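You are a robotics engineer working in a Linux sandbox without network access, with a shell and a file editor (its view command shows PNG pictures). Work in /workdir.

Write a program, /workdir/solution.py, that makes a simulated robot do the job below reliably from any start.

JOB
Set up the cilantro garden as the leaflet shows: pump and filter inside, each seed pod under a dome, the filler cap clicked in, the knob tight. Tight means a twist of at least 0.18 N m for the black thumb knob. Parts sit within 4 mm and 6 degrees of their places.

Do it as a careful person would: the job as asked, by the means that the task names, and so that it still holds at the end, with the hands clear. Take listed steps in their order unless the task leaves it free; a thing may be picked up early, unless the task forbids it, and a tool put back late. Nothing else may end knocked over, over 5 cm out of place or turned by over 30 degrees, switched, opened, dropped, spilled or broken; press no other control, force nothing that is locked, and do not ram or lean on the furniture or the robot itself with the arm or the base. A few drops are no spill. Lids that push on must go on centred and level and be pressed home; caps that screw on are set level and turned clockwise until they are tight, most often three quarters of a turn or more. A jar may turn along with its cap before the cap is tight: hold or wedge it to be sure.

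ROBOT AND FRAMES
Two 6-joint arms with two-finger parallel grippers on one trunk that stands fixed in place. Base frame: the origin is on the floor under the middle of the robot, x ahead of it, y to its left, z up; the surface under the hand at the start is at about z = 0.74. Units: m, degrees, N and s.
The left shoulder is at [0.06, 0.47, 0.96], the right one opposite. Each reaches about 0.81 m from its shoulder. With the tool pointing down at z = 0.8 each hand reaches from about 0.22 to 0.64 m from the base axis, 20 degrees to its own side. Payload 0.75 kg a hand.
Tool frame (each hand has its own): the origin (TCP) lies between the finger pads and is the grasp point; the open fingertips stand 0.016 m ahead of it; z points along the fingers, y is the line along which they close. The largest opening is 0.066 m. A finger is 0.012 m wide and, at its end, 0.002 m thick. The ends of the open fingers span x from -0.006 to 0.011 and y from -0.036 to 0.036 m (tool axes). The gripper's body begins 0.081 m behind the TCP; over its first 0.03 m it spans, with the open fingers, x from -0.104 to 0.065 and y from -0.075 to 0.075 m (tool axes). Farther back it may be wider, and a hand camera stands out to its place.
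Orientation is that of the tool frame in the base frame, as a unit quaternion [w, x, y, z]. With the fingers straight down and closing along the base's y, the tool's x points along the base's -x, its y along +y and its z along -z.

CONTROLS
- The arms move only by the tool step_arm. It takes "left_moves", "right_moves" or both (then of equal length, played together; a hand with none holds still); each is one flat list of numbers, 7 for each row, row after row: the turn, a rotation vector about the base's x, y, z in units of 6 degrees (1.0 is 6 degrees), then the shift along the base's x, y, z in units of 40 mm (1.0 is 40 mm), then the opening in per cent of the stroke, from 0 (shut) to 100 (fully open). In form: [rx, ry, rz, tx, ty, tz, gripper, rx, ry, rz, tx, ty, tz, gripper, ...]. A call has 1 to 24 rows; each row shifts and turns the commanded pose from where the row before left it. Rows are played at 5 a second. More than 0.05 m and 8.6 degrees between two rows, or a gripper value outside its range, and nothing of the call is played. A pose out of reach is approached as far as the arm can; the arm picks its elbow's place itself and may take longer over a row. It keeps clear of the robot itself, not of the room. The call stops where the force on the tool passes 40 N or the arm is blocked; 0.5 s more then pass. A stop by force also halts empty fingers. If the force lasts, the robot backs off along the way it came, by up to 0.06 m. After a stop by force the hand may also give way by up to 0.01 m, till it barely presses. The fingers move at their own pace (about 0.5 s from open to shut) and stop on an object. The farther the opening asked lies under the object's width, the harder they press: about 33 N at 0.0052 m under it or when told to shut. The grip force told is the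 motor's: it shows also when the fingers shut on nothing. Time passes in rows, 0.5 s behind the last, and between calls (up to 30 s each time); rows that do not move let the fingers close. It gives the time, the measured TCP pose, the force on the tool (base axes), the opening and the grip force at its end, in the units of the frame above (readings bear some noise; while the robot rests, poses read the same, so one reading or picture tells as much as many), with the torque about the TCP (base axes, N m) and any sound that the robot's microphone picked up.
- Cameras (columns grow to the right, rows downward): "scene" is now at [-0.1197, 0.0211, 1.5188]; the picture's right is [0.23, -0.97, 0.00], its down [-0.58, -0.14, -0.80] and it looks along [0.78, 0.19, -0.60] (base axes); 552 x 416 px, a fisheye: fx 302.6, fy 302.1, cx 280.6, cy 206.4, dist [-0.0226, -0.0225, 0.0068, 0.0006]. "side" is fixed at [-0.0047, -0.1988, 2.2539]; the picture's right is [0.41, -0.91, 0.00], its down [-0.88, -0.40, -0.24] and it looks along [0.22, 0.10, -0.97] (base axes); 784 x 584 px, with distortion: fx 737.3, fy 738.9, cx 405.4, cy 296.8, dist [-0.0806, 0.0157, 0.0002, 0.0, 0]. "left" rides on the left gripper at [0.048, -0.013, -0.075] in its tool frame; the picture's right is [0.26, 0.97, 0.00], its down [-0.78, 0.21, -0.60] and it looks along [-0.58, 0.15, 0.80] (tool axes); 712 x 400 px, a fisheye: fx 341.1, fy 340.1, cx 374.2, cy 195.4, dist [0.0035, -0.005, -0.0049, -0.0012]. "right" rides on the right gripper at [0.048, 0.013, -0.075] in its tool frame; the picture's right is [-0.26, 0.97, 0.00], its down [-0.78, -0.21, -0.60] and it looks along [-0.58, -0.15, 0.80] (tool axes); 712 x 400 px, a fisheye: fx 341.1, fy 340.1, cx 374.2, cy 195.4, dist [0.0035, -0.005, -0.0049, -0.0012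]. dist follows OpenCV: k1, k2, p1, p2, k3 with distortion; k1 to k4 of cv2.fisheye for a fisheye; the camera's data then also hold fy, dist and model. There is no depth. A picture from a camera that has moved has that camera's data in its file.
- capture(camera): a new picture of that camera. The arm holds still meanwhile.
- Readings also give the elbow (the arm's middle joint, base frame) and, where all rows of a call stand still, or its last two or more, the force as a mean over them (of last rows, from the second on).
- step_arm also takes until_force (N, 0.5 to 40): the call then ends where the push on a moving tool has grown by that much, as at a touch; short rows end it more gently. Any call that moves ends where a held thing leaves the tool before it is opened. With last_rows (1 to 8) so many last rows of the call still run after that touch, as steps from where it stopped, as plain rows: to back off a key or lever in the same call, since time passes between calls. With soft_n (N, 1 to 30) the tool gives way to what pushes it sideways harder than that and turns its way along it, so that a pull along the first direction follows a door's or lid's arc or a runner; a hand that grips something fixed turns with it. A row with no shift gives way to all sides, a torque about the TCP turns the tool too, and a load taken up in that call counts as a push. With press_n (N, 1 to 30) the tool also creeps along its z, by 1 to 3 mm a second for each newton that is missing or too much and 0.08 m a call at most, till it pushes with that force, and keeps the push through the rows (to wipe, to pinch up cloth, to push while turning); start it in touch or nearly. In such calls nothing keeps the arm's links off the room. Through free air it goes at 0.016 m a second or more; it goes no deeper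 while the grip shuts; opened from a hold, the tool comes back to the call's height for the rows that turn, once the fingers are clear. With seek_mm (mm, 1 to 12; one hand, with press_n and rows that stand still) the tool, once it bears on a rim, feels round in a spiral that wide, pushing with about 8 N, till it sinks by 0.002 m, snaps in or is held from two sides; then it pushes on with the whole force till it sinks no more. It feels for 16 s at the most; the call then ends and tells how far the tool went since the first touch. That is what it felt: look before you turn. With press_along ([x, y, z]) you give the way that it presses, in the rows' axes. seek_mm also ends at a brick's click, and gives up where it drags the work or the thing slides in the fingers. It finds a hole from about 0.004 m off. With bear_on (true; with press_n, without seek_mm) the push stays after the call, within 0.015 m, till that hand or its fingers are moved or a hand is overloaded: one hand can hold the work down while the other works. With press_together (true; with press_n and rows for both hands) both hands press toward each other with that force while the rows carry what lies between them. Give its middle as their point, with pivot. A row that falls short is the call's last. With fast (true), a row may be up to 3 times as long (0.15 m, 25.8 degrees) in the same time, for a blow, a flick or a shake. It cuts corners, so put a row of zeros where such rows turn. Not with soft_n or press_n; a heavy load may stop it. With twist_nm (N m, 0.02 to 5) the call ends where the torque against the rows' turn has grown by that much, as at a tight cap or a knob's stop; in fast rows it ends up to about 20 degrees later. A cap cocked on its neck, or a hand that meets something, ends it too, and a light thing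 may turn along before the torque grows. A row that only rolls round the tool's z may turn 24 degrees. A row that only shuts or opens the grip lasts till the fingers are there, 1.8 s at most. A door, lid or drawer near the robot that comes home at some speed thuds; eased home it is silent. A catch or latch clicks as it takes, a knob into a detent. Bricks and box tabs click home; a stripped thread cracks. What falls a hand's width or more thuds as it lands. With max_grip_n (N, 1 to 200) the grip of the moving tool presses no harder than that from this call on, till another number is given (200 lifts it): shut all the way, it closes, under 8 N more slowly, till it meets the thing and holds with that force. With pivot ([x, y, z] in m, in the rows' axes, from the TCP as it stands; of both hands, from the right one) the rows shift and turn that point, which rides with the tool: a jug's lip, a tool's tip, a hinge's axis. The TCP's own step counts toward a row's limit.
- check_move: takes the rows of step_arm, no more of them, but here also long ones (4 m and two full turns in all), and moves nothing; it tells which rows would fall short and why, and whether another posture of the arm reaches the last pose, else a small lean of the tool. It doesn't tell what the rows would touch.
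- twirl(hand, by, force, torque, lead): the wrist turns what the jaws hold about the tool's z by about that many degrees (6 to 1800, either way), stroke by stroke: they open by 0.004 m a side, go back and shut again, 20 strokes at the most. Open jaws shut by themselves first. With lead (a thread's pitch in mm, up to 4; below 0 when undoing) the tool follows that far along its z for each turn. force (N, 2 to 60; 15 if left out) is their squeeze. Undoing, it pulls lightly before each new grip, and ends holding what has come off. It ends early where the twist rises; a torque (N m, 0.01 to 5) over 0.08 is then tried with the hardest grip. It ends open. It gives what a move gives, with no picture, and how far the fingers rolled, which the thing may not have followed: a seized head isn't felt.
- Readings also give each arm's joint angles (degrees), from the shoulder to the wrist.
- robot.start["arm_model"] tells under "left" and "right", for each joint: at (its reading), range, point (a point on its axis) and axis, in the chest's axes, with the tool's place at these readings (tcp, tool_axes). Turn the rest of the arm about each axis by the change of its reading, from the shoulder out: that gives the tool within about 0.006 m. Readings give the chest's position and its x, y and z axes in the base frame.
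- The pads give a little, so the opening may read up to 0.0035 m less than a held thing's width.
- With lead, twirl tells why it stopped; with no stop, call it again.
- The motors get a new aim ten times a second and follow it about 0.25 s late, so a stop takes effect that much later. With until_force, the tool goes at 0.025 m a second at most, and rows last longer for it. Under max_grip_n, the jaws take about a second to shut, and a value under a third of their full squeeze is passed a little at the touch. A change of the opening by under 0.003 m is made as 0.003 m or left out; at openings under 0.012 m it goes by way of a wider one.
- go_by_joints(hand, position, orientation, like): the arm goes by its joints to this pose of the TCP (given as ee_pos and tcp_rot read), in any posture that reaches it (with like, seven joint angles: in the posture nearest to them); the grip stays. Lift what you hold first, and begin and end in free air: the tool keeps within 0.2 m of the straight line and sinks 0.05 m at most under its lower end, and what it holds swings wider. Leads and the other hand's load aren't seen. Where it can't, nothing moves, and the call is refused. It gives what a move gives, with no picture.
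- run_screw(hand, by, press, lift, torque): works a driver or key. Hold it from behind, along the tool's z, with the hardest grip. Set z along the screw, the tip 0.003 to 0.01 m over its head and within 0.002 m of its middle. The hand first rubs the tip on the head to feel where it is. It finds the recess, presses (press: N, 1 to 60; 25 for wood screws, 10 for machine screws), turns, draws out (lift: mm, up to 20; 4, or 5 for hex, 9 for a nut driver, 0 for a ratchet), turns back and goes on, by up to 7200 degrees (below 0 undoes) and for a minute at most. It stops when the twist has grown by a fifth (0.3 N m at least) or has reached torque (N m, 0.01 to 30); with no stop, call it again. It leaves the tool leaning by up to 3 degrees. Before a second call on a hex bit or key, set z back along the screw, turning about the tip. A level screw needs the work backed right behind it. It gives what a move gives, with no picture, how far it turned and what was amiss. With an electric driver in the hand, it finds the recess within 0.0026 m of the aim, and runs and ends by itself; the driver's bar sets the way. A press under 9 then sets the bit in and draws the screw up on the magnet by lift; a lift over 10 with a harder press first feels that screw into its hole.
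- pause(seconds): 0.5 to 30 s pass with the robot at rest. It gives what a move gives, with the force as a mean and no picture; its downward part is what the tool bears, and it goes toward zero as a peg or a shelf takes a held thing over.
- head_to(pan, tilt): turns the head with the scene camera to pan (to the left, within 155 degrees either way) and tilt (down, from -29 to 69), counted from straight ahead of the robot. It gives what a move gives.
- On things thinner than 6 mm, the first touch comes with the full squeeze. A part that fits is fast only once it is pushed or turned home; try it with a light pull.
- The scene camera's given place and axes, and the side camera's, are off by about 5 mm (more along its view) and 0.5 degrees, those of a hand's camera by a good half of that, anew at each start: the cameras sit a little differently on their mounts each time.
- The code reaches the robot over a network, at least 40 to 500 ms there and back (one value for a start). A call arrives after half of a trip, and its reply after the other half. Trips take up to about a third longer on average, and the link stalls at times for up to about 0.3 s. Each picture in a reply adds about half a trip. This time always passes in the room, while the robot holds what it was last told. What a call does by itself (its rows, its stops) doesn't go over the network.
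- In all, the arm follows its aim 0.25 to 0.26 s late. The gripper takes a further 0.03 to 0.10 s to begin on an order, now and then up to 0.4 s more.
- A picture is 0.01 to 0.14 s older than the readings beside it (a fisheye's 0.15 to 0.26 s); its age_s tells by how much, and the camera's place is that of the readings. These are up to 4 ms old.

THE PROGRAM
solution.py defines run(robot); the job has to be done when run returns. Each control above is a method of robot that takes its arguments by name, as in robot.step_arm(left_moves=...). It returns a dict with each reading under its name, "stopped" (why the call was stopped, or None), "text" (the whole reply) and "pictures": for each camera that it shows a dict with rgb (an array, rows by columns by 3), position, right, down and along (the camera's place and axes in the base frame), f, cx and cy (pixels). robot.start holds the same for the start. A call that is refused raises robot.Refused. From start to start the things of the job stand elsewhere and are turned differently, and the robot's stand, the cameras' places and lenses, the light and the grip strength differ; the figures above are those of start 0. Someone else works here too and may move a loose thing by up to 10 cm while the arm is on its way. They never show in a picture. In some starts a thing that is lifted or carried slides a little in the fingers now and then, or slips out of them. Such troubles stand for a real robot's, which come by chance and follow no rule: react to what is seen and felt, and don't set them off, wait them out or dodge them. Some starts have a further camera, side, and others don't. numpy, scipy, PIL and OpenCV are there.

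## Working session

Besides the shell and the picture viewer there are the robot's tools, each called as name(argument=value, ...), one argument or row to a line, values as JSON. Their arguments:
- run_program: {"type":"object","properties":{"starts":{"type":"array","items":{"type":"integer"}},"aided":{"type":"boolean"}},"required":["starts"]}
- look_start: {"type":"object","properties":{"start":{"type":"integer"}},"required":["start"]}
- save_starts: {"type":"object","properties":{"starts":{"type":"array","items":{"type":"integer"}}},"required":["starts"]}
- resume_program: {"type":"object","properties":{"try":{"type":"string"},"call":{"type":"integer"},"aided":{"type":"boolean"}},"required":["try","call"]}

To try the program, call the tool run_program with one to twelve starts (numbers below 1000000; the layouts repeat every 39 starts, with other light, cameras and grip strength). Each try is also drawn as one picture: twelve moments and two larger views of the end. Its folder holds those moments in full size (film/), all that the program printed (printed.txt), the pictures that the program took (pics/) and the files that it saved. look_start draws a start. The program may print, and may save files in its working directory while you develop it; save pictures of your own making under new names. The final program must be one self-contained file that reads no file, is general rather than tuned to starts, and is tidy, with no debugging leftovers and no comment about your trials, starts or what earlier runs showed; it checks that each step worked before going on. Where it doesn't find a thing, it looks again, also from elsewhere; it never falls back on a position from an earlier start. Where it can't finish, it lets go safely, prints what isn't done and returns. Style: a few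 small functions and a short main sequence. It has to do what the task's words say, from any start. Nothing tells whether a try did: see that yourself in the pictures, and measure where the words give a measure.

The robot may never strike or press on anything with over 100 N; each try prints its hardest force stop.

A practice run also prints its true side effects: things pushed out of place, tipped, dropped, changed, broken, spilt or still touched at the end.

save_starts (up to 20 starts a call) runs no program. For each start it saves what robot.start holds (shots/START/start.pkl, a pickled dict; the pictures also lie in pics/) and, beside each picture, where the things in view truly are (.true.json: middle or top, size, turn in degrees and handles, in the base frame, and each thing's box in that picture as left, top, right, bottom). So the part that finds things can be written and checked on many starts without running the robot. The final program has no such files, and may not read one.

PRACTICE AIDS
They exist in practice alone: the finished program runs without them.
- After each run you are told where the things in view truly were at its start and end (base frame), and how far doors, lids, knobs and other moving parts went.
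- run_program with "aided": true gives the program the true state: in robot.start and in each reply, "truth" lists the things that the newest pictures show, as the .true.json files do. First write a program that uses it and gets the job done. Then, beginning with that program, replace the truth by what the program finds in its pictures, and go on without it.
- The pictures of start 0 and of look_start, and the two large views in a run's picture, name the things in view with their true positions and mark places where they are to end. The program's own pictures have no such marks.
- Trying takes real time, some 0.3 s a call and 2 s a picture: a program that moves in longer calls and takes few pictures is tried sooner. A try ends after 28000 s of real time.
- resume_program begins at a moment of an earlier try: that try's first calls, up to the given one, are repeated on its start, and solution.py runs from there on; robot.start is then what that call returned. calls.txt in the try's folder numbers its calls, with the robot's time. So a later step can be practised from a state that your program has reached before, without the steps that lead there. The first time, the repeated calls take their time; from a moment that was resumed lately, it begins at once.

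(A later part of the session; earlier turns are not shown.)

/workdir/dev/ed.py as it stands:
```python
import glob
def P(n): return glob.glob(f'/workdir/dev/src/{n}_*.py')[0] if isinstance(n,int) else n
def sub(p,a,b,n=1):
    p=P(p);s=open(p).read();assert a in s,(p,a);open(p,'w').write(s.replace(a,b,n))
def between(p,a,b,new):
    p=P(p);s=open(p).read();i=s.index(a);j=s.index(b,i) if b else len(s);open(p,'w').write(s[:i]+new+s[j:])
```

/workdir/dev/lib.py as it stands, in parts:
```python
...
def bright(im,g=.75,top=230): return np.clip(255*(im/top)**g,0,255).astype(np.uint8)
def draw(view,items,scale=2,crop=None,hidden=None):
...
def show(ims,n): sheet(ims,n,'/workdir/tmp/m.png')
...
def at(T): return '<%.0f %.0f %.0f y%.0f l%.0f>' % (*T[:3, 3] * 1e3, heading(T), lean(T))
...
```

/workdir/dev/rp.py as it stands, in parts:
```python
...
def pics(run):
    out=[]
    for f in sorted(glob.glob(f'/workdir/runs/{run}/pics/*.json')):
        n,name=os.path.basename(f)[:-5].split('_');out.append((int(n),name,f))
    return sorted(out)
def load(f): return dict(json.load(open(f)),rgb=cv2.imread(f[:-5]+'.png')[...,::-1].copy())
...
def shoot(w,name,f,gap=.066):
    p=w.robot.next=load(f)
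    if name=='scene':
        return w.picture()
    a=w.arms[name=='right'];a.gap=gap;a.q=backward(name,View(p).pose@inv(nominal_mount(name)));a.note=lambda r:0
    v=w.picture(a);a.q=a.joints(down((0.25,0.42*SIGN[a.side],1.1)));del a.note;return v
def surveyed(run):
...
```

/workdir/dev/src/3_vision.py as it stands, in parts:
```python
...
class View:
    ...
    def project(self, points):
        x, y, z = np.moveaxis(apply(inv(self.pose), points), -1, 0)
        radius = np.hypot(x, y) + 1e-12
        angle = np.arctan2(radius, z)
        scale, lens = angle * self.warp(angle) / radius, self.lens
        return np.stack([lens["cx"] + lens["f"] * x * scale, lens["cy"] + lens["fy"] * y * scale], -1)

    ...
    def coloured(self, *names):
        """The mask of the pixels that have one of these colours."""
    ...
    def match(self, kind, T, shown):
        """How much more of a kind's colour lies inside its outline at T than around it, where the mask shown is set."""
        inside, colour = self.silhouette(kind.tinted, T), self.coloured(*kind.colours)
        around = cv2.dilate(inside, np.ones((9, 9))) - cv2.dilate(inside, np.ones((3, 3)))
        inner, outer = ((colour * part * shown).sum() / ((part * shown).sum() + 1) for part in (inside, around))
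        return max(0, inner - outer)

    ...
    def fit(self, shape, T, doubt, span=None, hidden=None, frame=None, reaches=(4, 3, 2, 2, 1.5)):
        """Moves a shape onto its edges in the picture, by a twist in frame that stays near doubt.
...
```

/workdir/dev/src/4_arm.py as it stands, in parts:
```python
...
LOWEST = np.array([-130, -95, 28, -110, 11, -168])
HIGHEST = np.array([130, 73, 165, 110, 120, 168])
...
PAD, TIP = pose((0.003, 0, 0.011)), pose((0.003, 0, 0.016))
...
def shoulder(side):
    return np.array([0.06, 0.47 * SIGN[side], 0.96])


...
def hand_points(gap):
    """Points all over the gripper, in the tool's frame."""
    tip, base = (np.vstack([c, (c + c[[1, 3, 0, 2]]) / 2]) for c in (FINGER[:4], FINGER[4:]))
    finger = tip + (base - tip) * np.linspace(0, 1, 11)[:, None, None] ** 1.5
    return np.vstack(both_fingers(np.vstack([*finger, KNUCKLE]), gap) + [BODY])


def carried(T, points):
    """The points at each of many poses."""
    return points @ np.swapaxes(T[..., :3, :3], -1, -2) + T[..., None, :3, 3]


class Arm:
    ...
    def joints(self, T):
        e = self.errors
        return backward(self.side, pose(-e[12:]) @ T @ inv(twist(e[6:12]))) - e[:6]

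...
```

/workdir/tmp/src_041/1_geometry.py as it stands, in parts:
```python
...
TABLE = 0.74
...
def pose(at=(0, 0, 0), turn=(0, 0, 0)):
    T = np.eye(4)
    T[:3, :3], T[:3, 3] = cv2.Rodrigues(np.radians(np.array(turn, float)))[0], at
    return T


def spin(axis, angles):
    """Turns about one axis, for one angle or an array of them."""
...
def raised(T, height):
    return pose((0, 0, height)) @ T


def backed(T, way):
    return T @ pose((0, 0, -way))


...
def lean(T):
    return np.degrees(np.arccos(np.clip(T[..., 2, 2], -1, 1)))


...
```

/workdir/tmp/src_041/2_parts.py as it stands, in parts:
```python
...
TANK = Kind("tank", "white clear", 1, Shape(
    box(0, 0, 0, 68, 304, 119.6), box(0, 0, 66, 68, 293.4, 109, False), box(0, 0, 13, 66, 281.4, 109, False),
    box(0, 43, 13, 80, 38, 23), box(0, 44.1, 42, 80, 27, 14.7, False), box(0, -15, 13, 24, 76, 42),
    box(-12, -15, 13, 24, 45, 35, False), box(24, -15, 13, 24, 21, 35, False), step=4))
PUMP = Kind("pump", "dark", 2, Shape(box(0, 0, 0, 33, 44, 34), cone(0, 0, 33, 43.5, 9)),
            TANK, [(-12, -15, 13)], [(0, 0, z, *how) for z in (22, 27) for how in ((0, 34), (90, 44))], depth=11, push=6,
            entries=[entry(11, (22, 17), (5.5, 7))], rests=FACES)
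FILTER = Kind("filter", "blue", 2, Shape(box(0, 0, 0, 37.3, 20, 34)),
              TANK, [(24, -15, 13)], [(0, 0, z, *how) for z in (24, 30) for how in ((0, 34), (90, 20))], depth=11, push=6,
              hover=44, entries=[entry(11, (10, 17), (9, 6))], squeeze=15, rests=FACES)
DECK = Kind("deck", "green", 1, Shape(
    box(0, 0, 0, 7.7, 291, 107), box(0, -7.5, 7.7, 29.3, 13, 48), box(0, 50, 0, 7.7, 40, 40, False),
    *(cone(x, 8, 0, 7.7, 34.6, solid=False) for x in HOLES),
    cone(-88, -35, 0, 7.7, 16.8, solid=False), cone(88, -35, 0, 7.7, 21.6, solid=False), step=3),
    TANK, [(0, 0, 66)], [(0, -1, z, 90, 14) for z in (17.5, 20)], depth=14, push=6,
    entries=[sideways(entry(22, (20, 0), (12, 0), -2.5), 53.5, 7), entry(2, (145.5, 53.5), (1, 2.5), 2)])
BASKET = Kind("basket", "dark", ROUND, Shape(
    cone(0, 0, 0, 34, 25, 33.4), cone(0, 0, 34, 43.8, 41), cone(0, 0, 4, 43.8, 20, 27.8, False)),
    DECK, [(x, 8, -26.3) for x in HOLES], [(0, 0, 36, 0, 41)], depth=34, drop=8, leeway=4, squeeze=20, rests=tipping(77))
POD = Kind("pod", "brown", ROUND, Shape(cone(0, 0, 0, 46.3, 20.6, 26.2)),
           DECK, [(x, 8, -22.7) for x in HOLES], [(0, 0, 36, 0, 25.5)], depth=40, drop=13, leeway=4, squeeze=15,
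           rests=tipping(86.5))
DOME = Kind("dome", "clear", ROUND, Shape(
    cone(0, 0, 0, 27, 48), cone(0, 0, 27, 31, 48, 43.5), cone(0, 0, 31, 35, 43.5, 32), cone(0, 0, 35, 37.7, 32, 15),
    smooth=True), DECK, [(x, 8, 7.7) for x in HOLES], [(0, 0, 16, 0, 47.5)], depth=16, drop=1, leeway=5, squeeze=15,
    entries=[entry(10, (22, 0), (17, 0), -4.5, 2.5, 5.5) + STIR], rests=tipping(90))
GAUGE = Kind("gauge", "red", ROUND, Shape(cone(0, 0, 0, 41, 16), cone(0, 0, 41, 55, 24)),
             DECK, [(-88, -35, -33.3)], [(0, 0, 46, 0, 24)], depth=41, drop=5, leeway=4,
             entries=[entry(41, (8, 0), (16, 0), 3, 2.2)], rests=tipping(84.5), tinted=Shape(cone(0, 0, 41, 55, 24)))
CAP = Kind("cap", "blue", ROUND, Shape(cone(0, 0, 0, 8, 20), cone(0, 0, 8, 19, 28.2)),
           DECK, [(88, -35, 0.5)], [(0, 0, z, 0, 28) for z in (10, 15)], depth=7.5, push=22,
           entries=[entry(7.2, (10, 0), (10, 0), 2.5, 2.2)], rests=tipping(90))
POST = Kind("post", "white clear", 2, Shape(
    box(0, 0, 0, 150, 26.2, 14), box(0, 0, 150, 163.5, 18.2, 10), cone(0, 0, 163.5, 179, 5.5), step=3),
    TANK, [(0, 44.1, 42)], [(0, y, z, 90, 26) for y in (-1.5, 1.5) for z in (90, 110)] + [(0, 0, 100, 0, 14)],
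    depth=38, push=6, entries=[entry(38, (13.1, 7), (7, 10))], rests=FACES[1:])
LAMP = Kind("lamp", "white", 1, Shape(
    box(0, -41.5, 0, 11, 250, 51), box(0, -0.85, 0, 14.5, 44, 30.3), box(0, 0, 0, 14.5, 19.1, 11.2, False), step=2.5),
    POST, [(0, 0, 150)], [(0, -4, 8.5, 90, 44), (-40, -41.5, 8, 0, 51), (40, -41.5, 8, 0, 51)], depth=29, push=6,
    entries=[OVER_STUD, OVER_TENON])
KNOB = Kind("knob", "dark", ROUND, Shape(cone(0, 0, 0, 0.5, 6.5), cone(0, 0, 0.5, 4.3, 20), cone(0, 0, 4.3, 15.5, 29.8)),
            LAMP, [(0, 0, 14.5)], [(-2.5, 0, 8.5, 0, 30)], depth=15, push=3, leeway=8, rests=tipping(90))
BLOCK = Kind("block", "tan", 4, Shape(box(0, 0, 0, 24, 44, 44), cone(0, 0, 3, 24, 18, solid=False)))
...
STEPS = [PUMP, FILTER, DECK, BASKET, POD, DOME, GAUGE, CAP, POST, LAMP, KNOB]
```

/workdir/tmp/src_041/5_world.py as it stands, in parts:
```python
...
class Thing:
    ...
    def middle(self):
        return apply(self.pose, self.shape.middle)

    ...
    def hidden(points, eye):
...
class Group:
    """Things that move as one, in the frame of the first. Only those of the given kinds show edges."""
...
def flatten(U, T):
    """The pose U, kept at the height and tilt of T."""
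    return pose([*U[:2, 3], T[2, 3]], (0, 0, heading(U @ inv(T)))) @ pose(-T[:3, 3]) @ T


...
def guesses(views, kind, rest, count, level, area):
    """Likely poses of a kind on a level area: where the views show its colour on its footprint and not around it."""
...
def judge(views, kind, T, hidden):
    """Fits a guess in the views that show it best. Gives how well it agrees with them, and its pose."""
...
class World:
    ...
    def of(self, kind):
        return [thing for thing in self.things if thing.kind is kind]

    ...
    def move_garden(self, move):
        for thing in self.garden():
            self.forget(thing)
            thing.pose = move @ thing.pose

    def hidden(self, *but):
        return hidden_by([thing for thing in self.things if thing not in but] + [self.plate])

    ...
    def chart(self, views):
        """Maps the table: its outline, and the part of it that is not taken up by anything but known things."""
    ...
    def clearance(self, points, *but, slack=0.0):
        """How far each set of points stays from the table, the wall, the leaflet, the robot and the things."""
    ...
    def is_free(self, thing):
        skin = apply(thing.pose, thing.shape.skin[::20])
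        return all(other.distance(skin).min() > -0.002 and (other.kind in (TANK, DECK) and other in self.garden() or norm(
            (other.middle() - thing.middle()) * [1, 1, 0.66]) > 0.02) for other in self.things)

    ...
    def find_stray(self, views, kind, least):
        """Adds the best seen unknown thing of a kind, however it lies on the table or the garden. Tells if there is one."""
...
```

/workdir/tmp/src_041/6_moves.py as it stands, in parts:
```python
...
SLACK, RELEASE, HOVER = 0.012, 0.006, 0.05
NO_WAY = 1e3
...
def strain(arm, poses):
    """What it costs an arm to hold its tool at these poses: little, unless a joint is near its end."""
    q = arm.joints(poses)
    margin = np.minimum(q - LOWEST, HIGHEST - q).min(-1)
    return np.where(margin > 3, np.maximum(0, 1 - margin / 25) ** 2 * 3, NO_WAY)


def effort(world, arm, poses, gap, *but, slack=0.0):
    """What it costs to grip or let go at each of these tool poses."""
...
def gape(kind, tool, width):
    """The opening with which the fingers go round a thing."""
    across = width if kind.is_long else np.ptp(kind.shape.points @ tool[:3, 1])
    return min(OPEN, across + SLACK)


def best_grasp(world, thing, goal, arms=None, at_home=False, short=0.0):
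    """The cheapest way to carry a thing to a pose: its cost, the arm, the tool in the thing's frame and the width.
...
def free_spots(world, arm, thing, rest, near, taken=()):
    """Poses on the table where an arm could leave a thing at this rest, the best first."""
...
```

View /workdir/tmp/m.png

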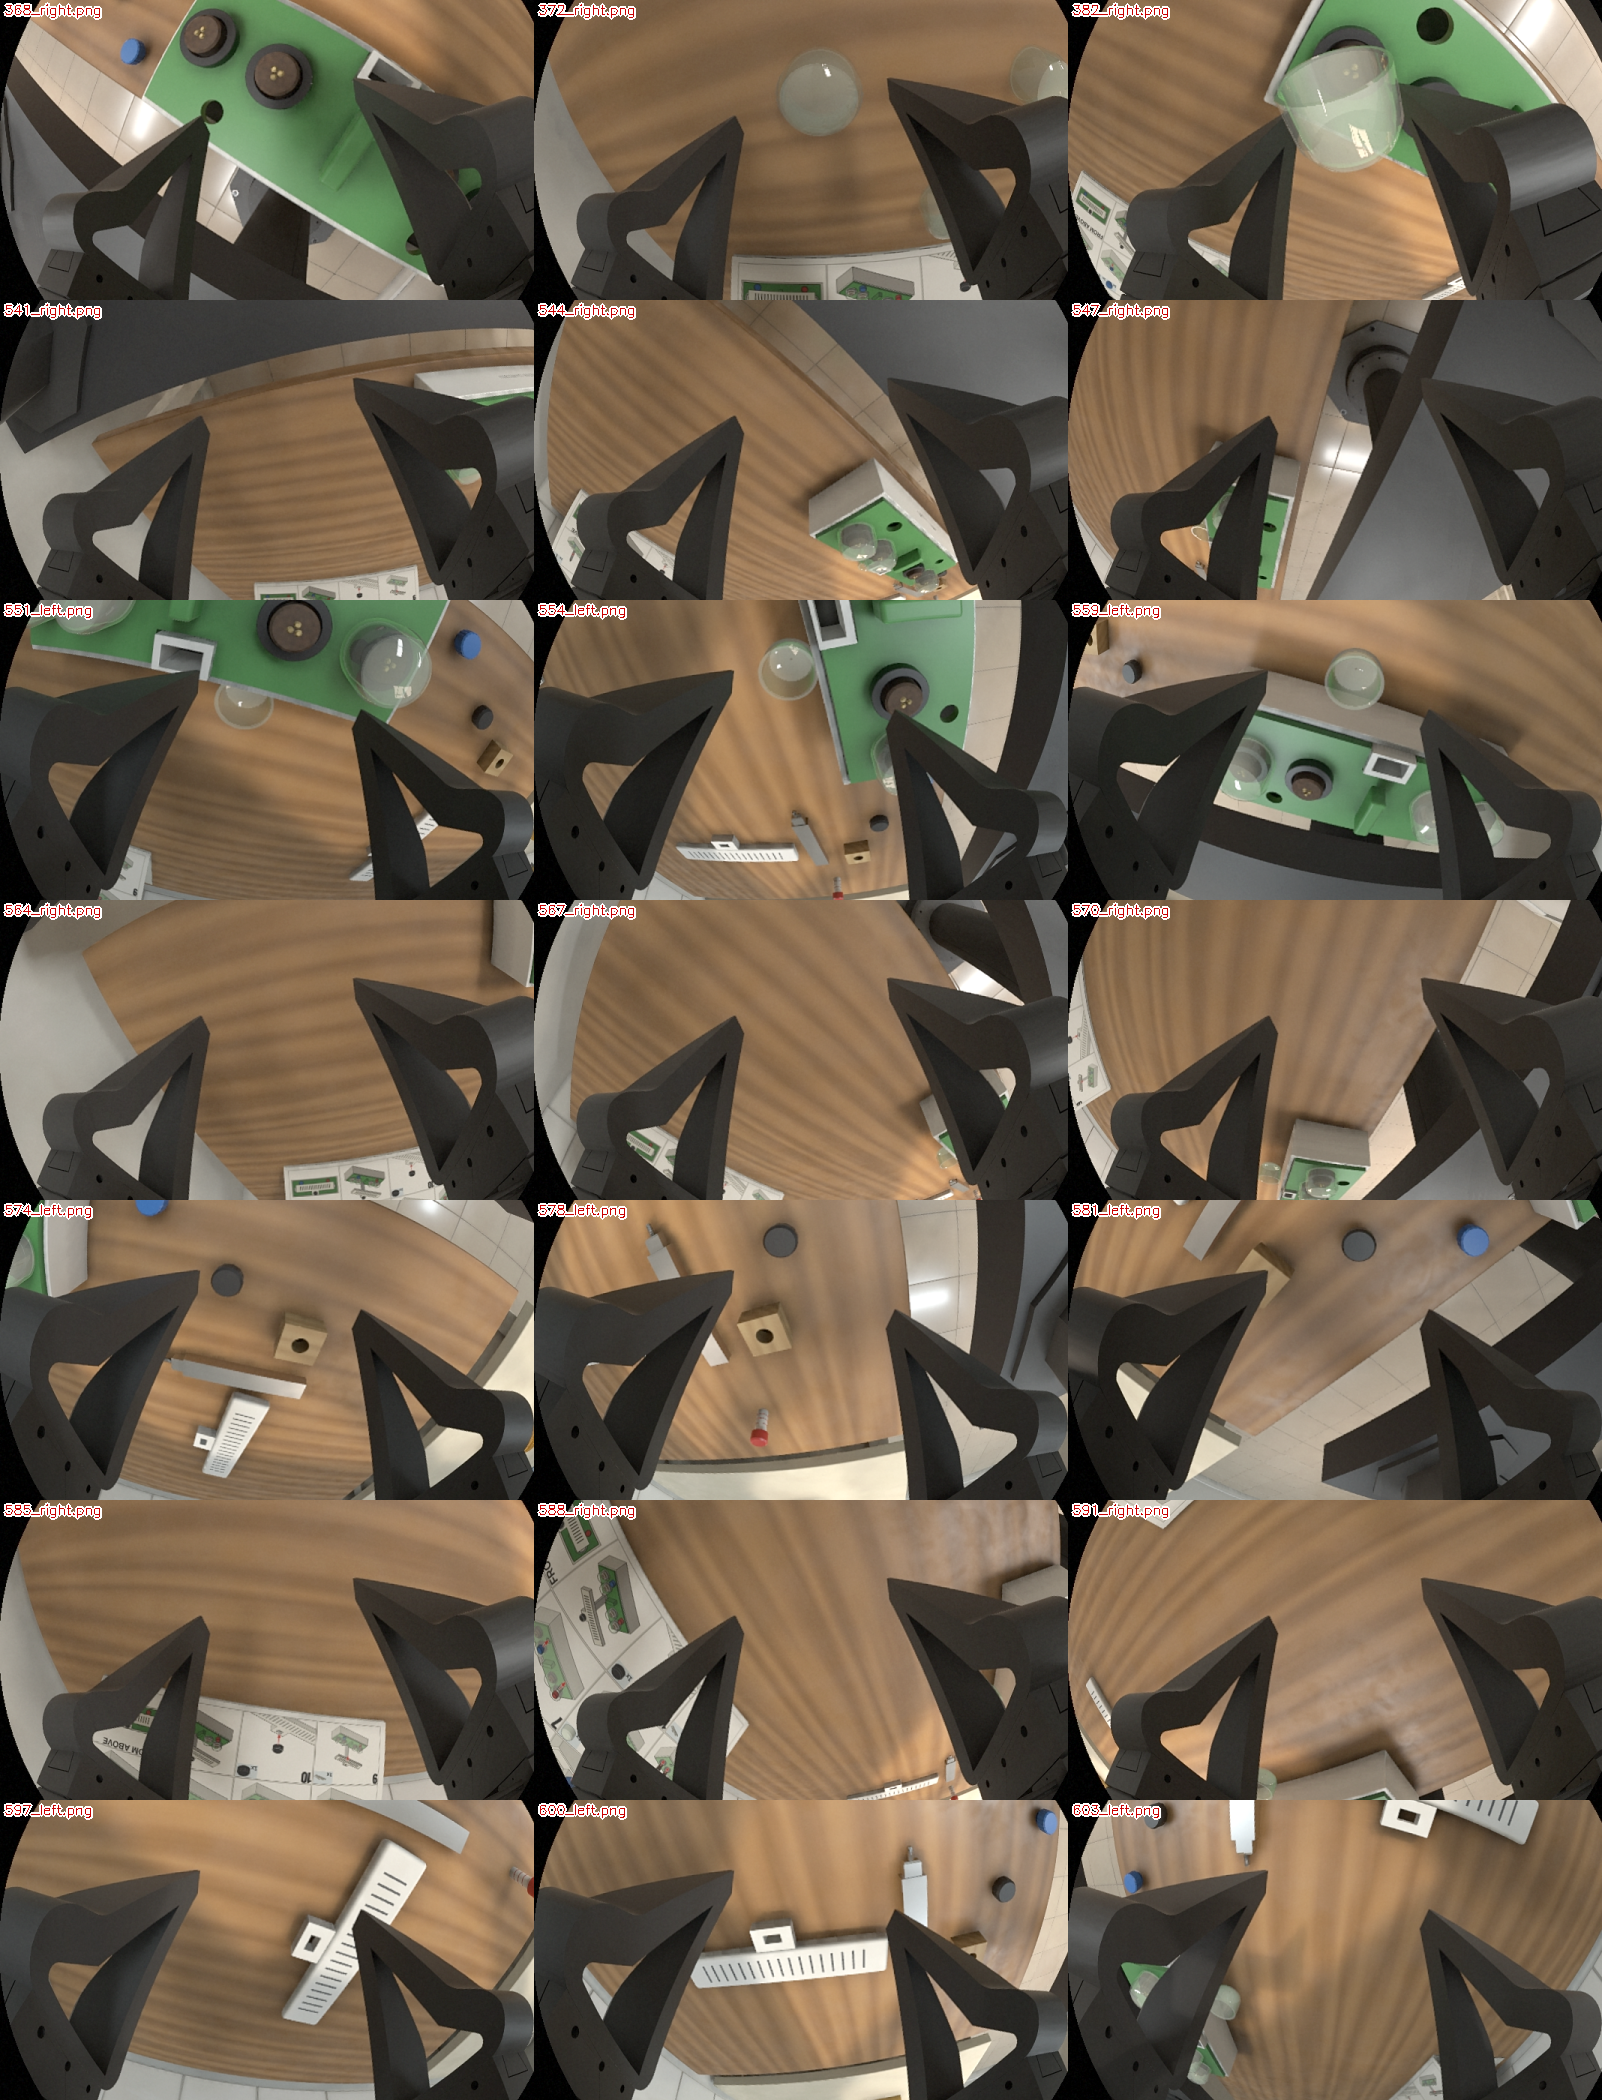

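```bash
cd /workdir/dev; . ~/.env; cat > t34.py <<'EOF'
from rp import *
w=surveyed('041_start36')
d=max(w.of(DOME),key=lambda t:t.pose[1,3]);w.things=[d]+w.of(CAP)
for a in w.arms[:1]:
    print(a.side,norm((d.middle()-shoulder(a.side))[:2]))
    for dx in (0,-.004,-.008,-.012,-.02):
        T=pose((dx,0,0))@d.pose;grip,width=DOME.grips[0]
        for short in (0,.003,.006):
            leans=np.arange(-180,180,5);tools=backed(DOME.turns[:,None]@grip@spin(1,180-leans)@inv(PAD),short)
            P=T@tools;q=a.joints(P);m=np.minimum(q-LOWEST,HIGHEST-q).min(-1);ok=(m>3)
            c=w.clearance(carried(P[ok],hand_points(.06)),d) if ok.any() else np.array([])
            e=effort(w,a,P,.06,d,slack=3*short)
            print(dx,short,ok.sum(),[(int(180-l),round(float(x)*1e3,1)) for l,x in zip(lean(P[ok]),c) if l>100 and x>-.005][:8],'min effort %.1f'%e.min(),'lift ok',(strain(a,raised(P[ok],.04))<NO_WAY).sum())
EOF
OMP_NUM_THREADS=1 python t34.py; grep -h -A12 "clear dome" ../shots/0/pics/*scene*.true.json | head -40
```

```text
left 0.7488369680041372
0 0 0 [] min effort 1000.0 lift ok 0
0 0.003 0 [] min effort 1000.0 lift ok 0
0 0.006 5 [(60, 3.3), (54, 11.9)] min effort 6.1 lift ok 5
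-0.004 0 0 [] min effort 1000.0 lift ok 0
-0.004 0.003 3 [(54, 10.1), (54, 10.1)] min effort 6.1 lift ok 3
-0.004 0.006 4 [(50, -3.0), (54, 11.9), (54, 11.9)] min effort 5.9 lift ok 4
-0.008 0 3 [(54, 8.4), (54, 8.4)] min effort 6.1 lift ok 3
-0.008 0.003 5 [(50, -4.9), (50, -4.9), (54, 10.1), (54, 10.1)] min effort 5.9 lift ok 5
-0.008 0.006 6 [(50, -3.0), (50, -3.0), (50, 12.2), (54, 11.9), (50, 12.2)] min effort 5.3 lift ok 6
-0.012 0 4 [(54, 8.4)] min effort 6.0 lift ok 4
-0.012 0.003 6 [(50, -4.9), (50, -4.9), (50, 10.3), (54, 10.1), (50, 10.3)] min effort 5.3 lift ok 6
-0.012 0.006 7 [(50, -3.0), (50, -3.0), (44, 9.6), (50, 12.2), (54, 11.9), (50, 12.2)] min effort 5.1 lift ok 7
-0.02 0 8 [(44, 5.4), (44, 5.4), (50, 8.3), (54, 8.4), (50, 8.3)] min effort 5.1 lift ok 8
-0.02 0.003 15 [(50, -4.9), (44, 7.5), (50, -4.9), (44, 7.5), (45, 10.4), (50, 10.3), (54, 10.1), (45, 10.4)] min effort 4.8 lift ok 15
-0.02 0.006 20 [(50, -3.0), (44, 9.6), (50, -3.0), (44, 9.6), (50, -3.0), (54, 11.9), (60, 3.3), (45, 12.5)] min effort 4.5 lift ok 20
{"time_s": 0.0, "things": [{"name": "garden tank", "centre": [0.57, 0.008, 0.78], "size": [0.304, 0.12, 0.08], "yaw": 179.0, "tilt": 0, "foot_top_z": [0.74, 0.82], "box": [306, 230, 356, 313]}, {"name": "water pump", "centre": [0.346, 0.507, 0.762], "size": [0.044, 0.034, 0.044], "yaw": 147.0, "tilt": 0, "foot_top_z": [0.74, 0.784], "box": [162, 280, 180, 299]}, {"name": "blue filter", "centre": [0.366, 0.145, 0.759], "size": [0.02, 0.034, 0.038], "yaw": -172.0, "tilt": 0, "foot_top_z": [0.74, 0.778], "box": [273, 305, 284, 317]}, {"name": "green deck", "centre": [0.276, 0.041, 0.755], "size": [0.291, 0.107, 0.03], "yaw": -87.0, "tilt": 0, "foot_top_z": [0.74, 0.77], "box": [251, 320, 362, 370]}, {"name": "net basket", "centre": [0.563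, -0.118, 0.762], "size": [0.041, 0.041, 0.044], "yaw": -110.0, "tilt": 0, "foot_top_z": [0.74, 0.784], "box": [363, 268, 377, 283]}, {"name": "cilantro seed pod", "centre": [0.37, -0.42, 0.764], "size": [0.026, 0.026, 0.048], "yaw": 2.0, "tilt": 0, "foot_top_z": [0.74, 0.788], "box": [450, 323, 463, 338]}, {"name": "clear dome", "centre": [0.415, -0.107, 0.759], "size": [0.049, 0.049, 0.038], "yaw": 64.0, "tilt": 0, "foot_top_z": [0.74, 0.778], "box": [354, 303, 372, 322]}, {"name": "net basket", "centre": [0.603, -0.268, 0.762], "size": [0.041, 0.041, 0.044], "yaw": -125.0, "tilt": 0, "foot_top_z": [0.74, 0.784], "box": [404, 264, 417, 281]}, {"name": "cilantro seed pod", "centre": [0.584, -0.423, 0.764], "size": [0.026, 0.026, 0.048], "yaw": -41.0, "tilt": 0, "foot_top_z": [0.74, 0.788], "box": [444, 275, 455, 288]}, {"name": "clear dome", "centre": [0.408, -0.254, 0.759], "size": [0.049, 0.049, 0.038], "yaw": -40.0, "tilt": 0, "foot_top_z": [0.74, 0.778], "box": [398, 310, 417, 330]}, {"name": "net basket", "centre": [0.479, -0.395, 0.762], "size": [0.041, 0.041, 0.044], "yaw": -3.0, "tilt": 0, "foot_top_z": [0.74, 0.784], "box": [439, 294, 455, 312]}, {"name": "cilantro seed pod", "centre": [0.473, -0.329, 0.764], "size": [0.026, 0.026, 0.048], "yaw": -31.0, "tilt": 0, "foot_top_z": [0.74, 0.788], "box": [423, 296, 436, 311]}, {"name": "clear dome", "centre": [0.26, -0.254, 0.759], "size": [0.049, 0.049, 0.038], "yaw": 86.0, "tilt": 0, "foot_top_z": [0.74, 0.778], "box": [396, 351, 418, 372]}, {"name": "net basket", "centre": [0.524, -0.191, 0.762], "size": [0.041, 0.041, 0.044], "yaw": -57.0, "tilt": 0, "foot_top_z": [0.74, 0.784], "box": [384, 279, 398, 295]}, {"name": "cilantro seed pod", "centre": [0.486, -0.127, 0.764], "size": [0.026, 0.026, 0.048], "yaw": -118.0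, "tilt": 0, "foot_top_z": [0.74, 0.788], "box": [367, 286, 377, 301]}, {"name": "clear dome", "centre": [0.324, -0.158, 0.759], "size": [0.049, 0.049, 0.038], "yaw": -176.0, "tilt": 0, "foot_top_z": [0.74, 0.778], "box": [368, 330, 388, 350]}]}
```

```bash
cd /workdir/dev; . ~/.env; python - <<'EOF'
from ed import *
between(6,"def best_grasp(","def free_spots(",'''def best_grasp(world, thing, goal, arms=None, at_home=False, short=0.0):
    """The cheapest way to carry a thing to a pose: its cost, the arm, the tool in the thing's frame and the width.

    A small thing that is hard to get at is gripped a little short, a box also askew, but not for the way to its home."""
    kind, best, reached = thing.kind, (NO_WAY, None, None, None), False
    leans = np.array([-10, 0, 10]) if kind is LAMP else np.arange(-180, 180, 5 if short else 10)
    skews, slack = (0, 20, -20, 40, -40) if short and kind in (PUMP, FILTER) else (0,), 0.009 * (short > 0)
    for arm, (grip, width), skew in itertools.product(arms or world.arms, kind.grips, skews):
        grip = grip @ pose(turn=skew * (thing.pose @ grip)[2, :3])
        tools = backed(kind.turns[:, None] @ grip @ spin(1, 180 - leans) @ inv(PAD), short)
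        if strain(arm, thing.pose @ tools).min() < NO_WAY:
            pick = effort(world, arm, thing.pose @ tools, gape(kind, grip, width), slack=slack) + abs(skew) / 10
            place = effort(world, arm, goal @ tools, width + RELEASE, thing, slack=slack).min(0)
            if at_home:
                place[leans != 0 if kind is KNOB else tools[0, :, 2, 0] < -0.55] = NO_WAY
                place += NO_WAY * (kind is LAMP and grip[0, 3] != 0)
            cost = pick + place + 40 * np.abs(grip[:3, 3] - kind.shape.middle) @ [1, 1, 1 if kind is POST else 4] + 3e3 * short
            k, reached = np.unravel_index(cost.argmin(), cost.shape), reached or pick.min() < NO_WAY
            if cost[k] < best[0]:
                best = cost[k], arm, tools[k], width
    most = 0 if at_home or kind is LAMP else 0.003 if reached or kind.is_long else kind.shape.radius / 2.7
    return best if best[1] or short + 0.003 > most else best_grasp(world, thing, goal, arms, short=short + 0.003)


''')
EOF
cat > t35.py <<'EOF'
from rp import *
w=surveyed('041_start30');F={n:(s,f) for n,s,f in pics('041_start30')}
print([(k.name,round(k.shape.radius*1e3,1)) for k in STEPS])
ims=[]
for n,c in ((382,(365,150)),(392,(385,210)),(514,(450,235)),(554,(340,95)),(559,(382,108)),(551,(325,135)),(462,(370,145)),(487,(368,150))):
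    im=bright(load(F[n][1])['rgb']);r=110 if n in(382,462,487) else 70
    ims.append(cv2.resize(cv2.getRectSubPix(im,(2*r,2*r),c),(440,440),interpolation=cv2.INTER_CUBIC))
show(ims,4)
EOF
OMP_NUM_THREADS=1 python t35.py; cat t29.py t30.py
```

```text
[('pump', np.float64(33.4)), ('filter', np.float64(26.8)), ('deck', np.float64(155.4)), ('basket', np.float64(28.2)), ('pod', np.float64(27.3)), ('dome', np.float64(31.4)), ('gauge', np.float64(36.6)), ('cap', np.float64(16.3)), ('post', np.float64(94.2)), ('lamp', np.float64(128.9)), ('knob', np.float64(16.7))]
from lib import *
import lib
lib.DBG=lambda k,*a: print(' | '.join(a[0][:5])) if k=='strays' else None
run='040_start159';w=ck(run,787);t=min(w.of(DOME),key=lambda t:norm(t.pose[:2,3]-[.6,-.383]));w.things.remove(t);T0=list(w.things)
for a,b in ((797,807),(870,879),(905,915)):
    V=views_of(run,a,b);w.things=list(T0);w.find_stray(V,DOME,.1)
    w.mark_known(V,T0)
    for r,p in ((0,(600,-414,0)),(2,(598,-415,0)),(1,(600,-414,-159)),(1,(600,-414,-140))):
        rest=DOME.rests[r];T=pose((p[0]/1e3,p[1]/1e3,TABLE),(0,0,p[2]))@pose(-apply(rest,DOME.shape.middle)*[1,1,0])@rest
        s,U=judge(V,DOME,T,None);o=[v.fit(DOME.shape,U,[.004,.004,.002,.5,.5,4]) for v in V];print('  ',r,'%.2f'%s,at(U),['%.2f %.2f'%(x[1],v.match(DOME,x[0],v.unknown)) for v,x in zip(V,o)])
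from lib import *
for run,c in (('040_start62',None),('040_start159',None),('040_start158',None)):
    L=open(f'../runs/{run}/log.txt').read();import re
    for n,k in re.findall(r'^ *(\d+) +\d+ step +===== (\w+)',L,re.M):
        if k in('pump','filter','deck') or k=='basket' and last=='deck': T=ck(run,int(n)).of(TANK)[0].pose;print(k,(T[:2,3]*1e3).round(1),'%.1f'%heading(T),end=' | ')
        last=k
    print()
run='040_start159';V=views_of(run,797,807)+views_of(run,870,879);V=[v for v in V if v.n!=804];print([(t['centre'],t.get('size')) for t in V[-1].truth if 'dome' in t['name'] and t['centre'][0]>.55])
best=None
for tilt in (80,90,100,110):
  rest=DOME.shape.resting(pose(turn=(tilt,0,0)));out=[]
  for yaw in range(0,360,15):
    T=pose((.6,-.414,TABLE),(0,0,yaw))@pose(-apply(rest,DOME.shape.middle)*[1,1,0])@rest
    o=[v.fit(DOME.shape,T,[.004,.004,.002,.5,.5,4],[.008,.008,0,0,0,0],None,pose(apply(T,DOME.shape.middle))) for v in V];out.append((np.mean([x[1] for x in o]),yaw,o))
  s,yaw,o=max(out,key=lambda x:x[0]);print(tilt,'%.2f'%s,yaw,[at(x[0])+'%.2f'%x[1] for x in o])
  if best is None or s>best[0]: best=s,o
show([draw(v,[(DOME.shape,x[0])],4,(300,300)) for v,x in zip(V,best[1])],5)
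```

View /workdir/tmp/m.png

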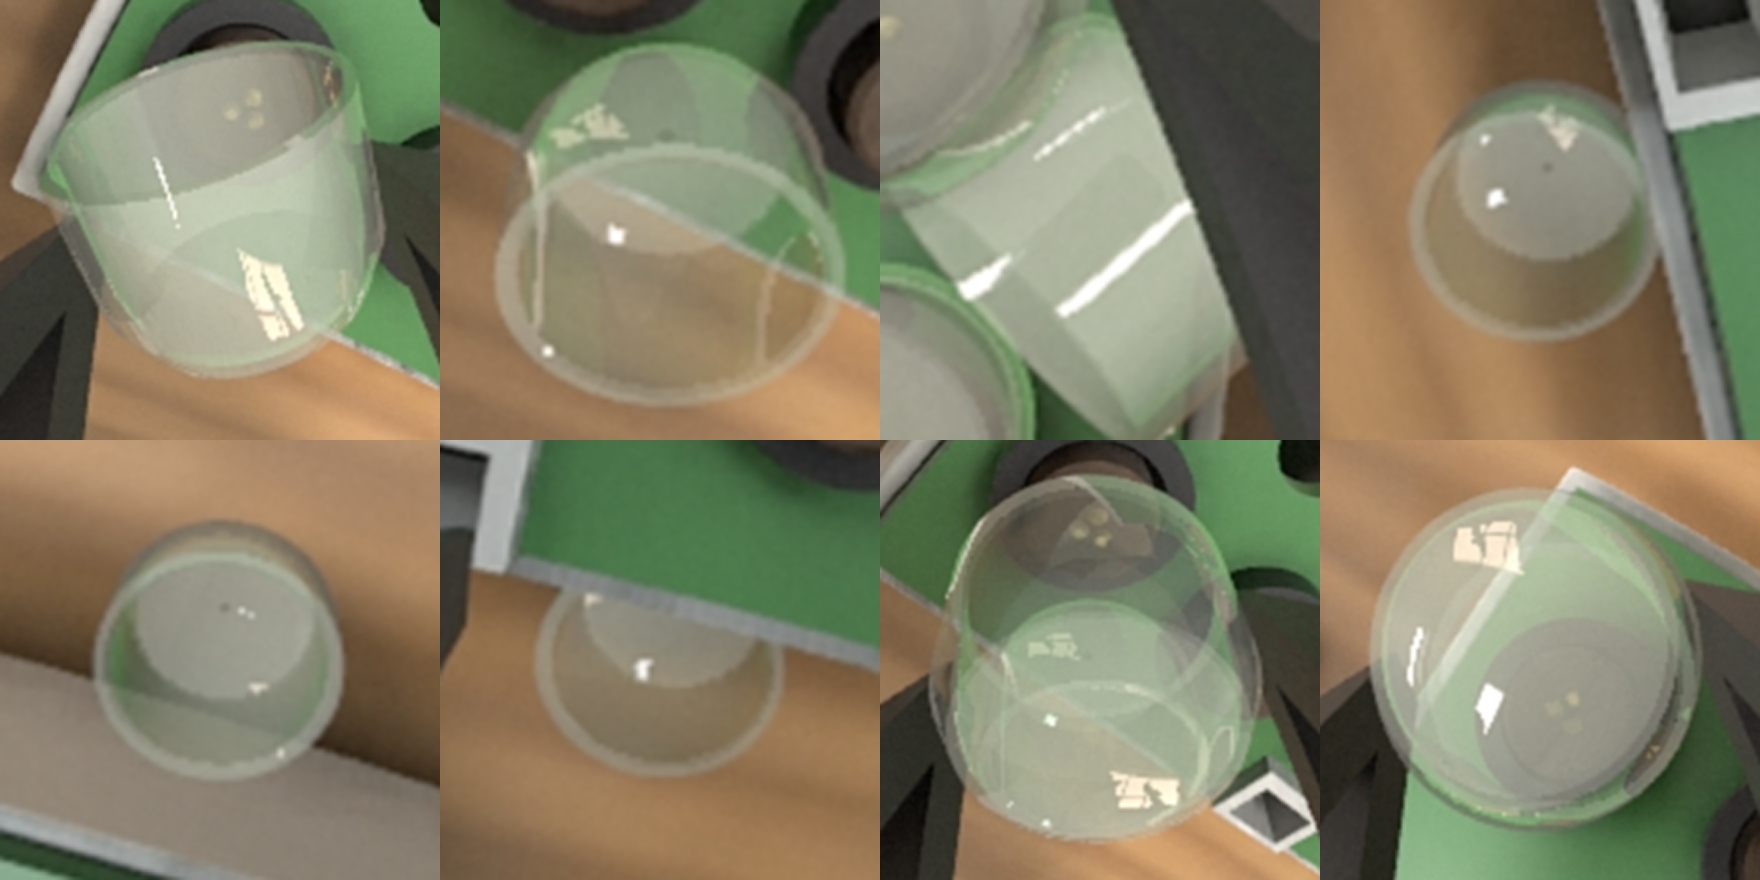

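```bash
cd /workdir/dev; . ~/.env; cat > t36.py <<'EOF'
from rp import *
def world30():
    w=surveyed('041_start30');F={n:(s,f) for n,s,f in pics('041_start30')}
    w.things=[t for t in w.things if t.kind in(TANK,DECK,LAMP,POST,GAUGE,CAP,KNOB,BLOCK)]
    tank,deck=w.of(TANK)[0],w.of(DECK)[0];tank.pose=pose((.321,.044,TABLE),(0,0,-92));deck.home=DECK.homes[0];deck.pose=tank.pose@deck.home
    for k in (BASKET,POD): 
        for h in k.homes: t=Thing(k,deck.pose@h);t.home=h;w.things.append(t)
    return w,F
def views(w,F,ns):
    V=[]
    for n in ns:
        v=shoot(w,*F[n]);v.n=n;V.append(v)
    return V
def fix(w,V):
    "put the garden where the views show it"
    v=V[0];T,s,_=v.fit(Group(w.of(TANK)+w.of(DECK),TANK,DECK),w.of(TANK)[0].pose,[.01,.01,.001,.1,.1,2],[.012,.012,0,0,0,2]);T=flatten(T,w.of(TANK)[0].pose);print('tank',at(T),s);w.move_garden(T@inv(w.of(TANK)[0].pose))
if __name__=='__main__':
    w,F=world30();V=views(w,F,(554,551,559));fix(w,V)
    for i in (0,1,3): t=Thing(DOME,w.of(DECK)[0].pose@DOME.homes[[0,2,3,1][i]]);t.home=DOME.homes[[0,2,3,1][i]];w.things.append(t)
    print([at(t.pose) for t in w.of(DOME)])
    lib.DBG=lambda k,*a: print(' | '.join(a[0][:5])) if k=='strays' else None
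    w.chart(V);rest=DOME.rests[2];T=pose((.407,.088,TABLE))@rest
    print([at(g) for g in guesses(V,DOME,rest,3,TABLE,w.table)])
    s,U=judge(V,DOME,T,w.hidden());o=[v.fit(DOME.shape,U,[.004,.004,.002,.5,.5,4],None,w.hidden()) for v in V];print('%.2f'%s,at(U),w.is_free(Thing(DOME,U)),['%.2f %.2f'%(x[1],v.match(DOME,x[0],v.unknown)) for v,x in zip(V,o)])
    w.find_stray(V,DOME,.1)
    ims=[draw(v,[(DOME.shape,x[0])],4,(400,400),w.hidden()) for v,x in zip(V,o)]
    for v,x in zip(V,o):
        c=v.project(x[0][:3,3]);m=np.dstack([v.coloured('clear')*255,v.unknown*100,v.coloured('white')*255]).astype(np.uint8);ims.append(cv2.resize(cv2.getRectSubPix(m,(100,100),tuple(c)),(400,400)))
    show(ims,3)
EOF
OMP_NUM_THREADS=1 python t36.py; cd ..; cat runs/03[6-9]_start*/log.txt runs/040_start*/log.txt | awk '$3=="hold"{a[$4]=a[$4]" "$6} END{for(k in a) print k,a[k]}' | python -c "
import sys,numpy as np
for l in sys.stdin:
    k,*v=l.split();v=np.sort(np.array(v,float));print(k,len(v),v[:10],np.percentile(v,[10,25,50]))"
```

```text
tank <321 46 740 y-93 l0> 0.6045078936945328
['<323 -70 814 y-93 l0>', '<326 -14 814 y-93 l0>', '<334 162 814 y-93 l0>']
['<248 304 778 y0 l180>', '<352 716 778 y0 l180>', '<252 332 778 y0 l180>']
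0.27 <409 88 778 y0 l180> True ['0.81 0.29', '0.97 0.46', '0.97 0.30']
2.4 <411 90 740 y0 l0> | 2.3 <220 347 764 y67 l90> | 1.8 <218 313 764 y69 l90> | 1.7 <218 308 764 y97 l90> | 1.5 <219 299 764 y127 l90>
gauge 49 [0.63 0.72 0.72 0.76 0.77 0.77 0.8  0.82 0.83 0.84] [0.77 0.85 0.88]
basket 161 [0.54 0.56 0.56 0.59 0.62 0.63 0.64 0.64 0.64 0.65] [0.67 0.73 0.79]
cap 57 [0.71 0.73 0.73 0.75 0.77 0.77 0.78 0.79 0.79 0.79] [0.776 0.83  0.88 ]
pod 174 [0.48 0.5  0.52 0.56 0.56 0.59 0.59 0.6  0.6  0.61] [0.646 0.7   0.77 ]
pump 73 [0.51 0.55 0.55 0.56 0.58 0.58 0.59 0.59 0.6  0.63] [0.592 0.7   0.79 ]
deck 129 [0.36 0.76 0.78 0.8  0.81 0.82 0.82 0.82 0.83 0.83] [0.83 0.86 0.88]
knob 145 [0.52 0.52 0.53 0.56 0.61 0.62 0.63 0.63 0.64 0.64] [0.664 0.71  0.77 ]
lamp 115 [0.53 0.56 0.56 0.58 0.62 0.62 0.62 0.62 0.62 0.63] [0.63  0.685 0.77 ]
dome 243 [0.34 0.36 0.37 0.37 0.38 0.38 0.38 0.4  0.42 0.43] [0.48 0.53 0.58]
filter 68 [0.27 0.49 0.49 0.5  0.52 0.54 0.57 0.6  0.7  0.77] [0.591  0.8475 0.895 ]
post 53 [0.62 0.72 0.73 0.75 0.75 0.76 0.79 0.79 0.8  0.81] [0.766 0.83  0.88 ]
```

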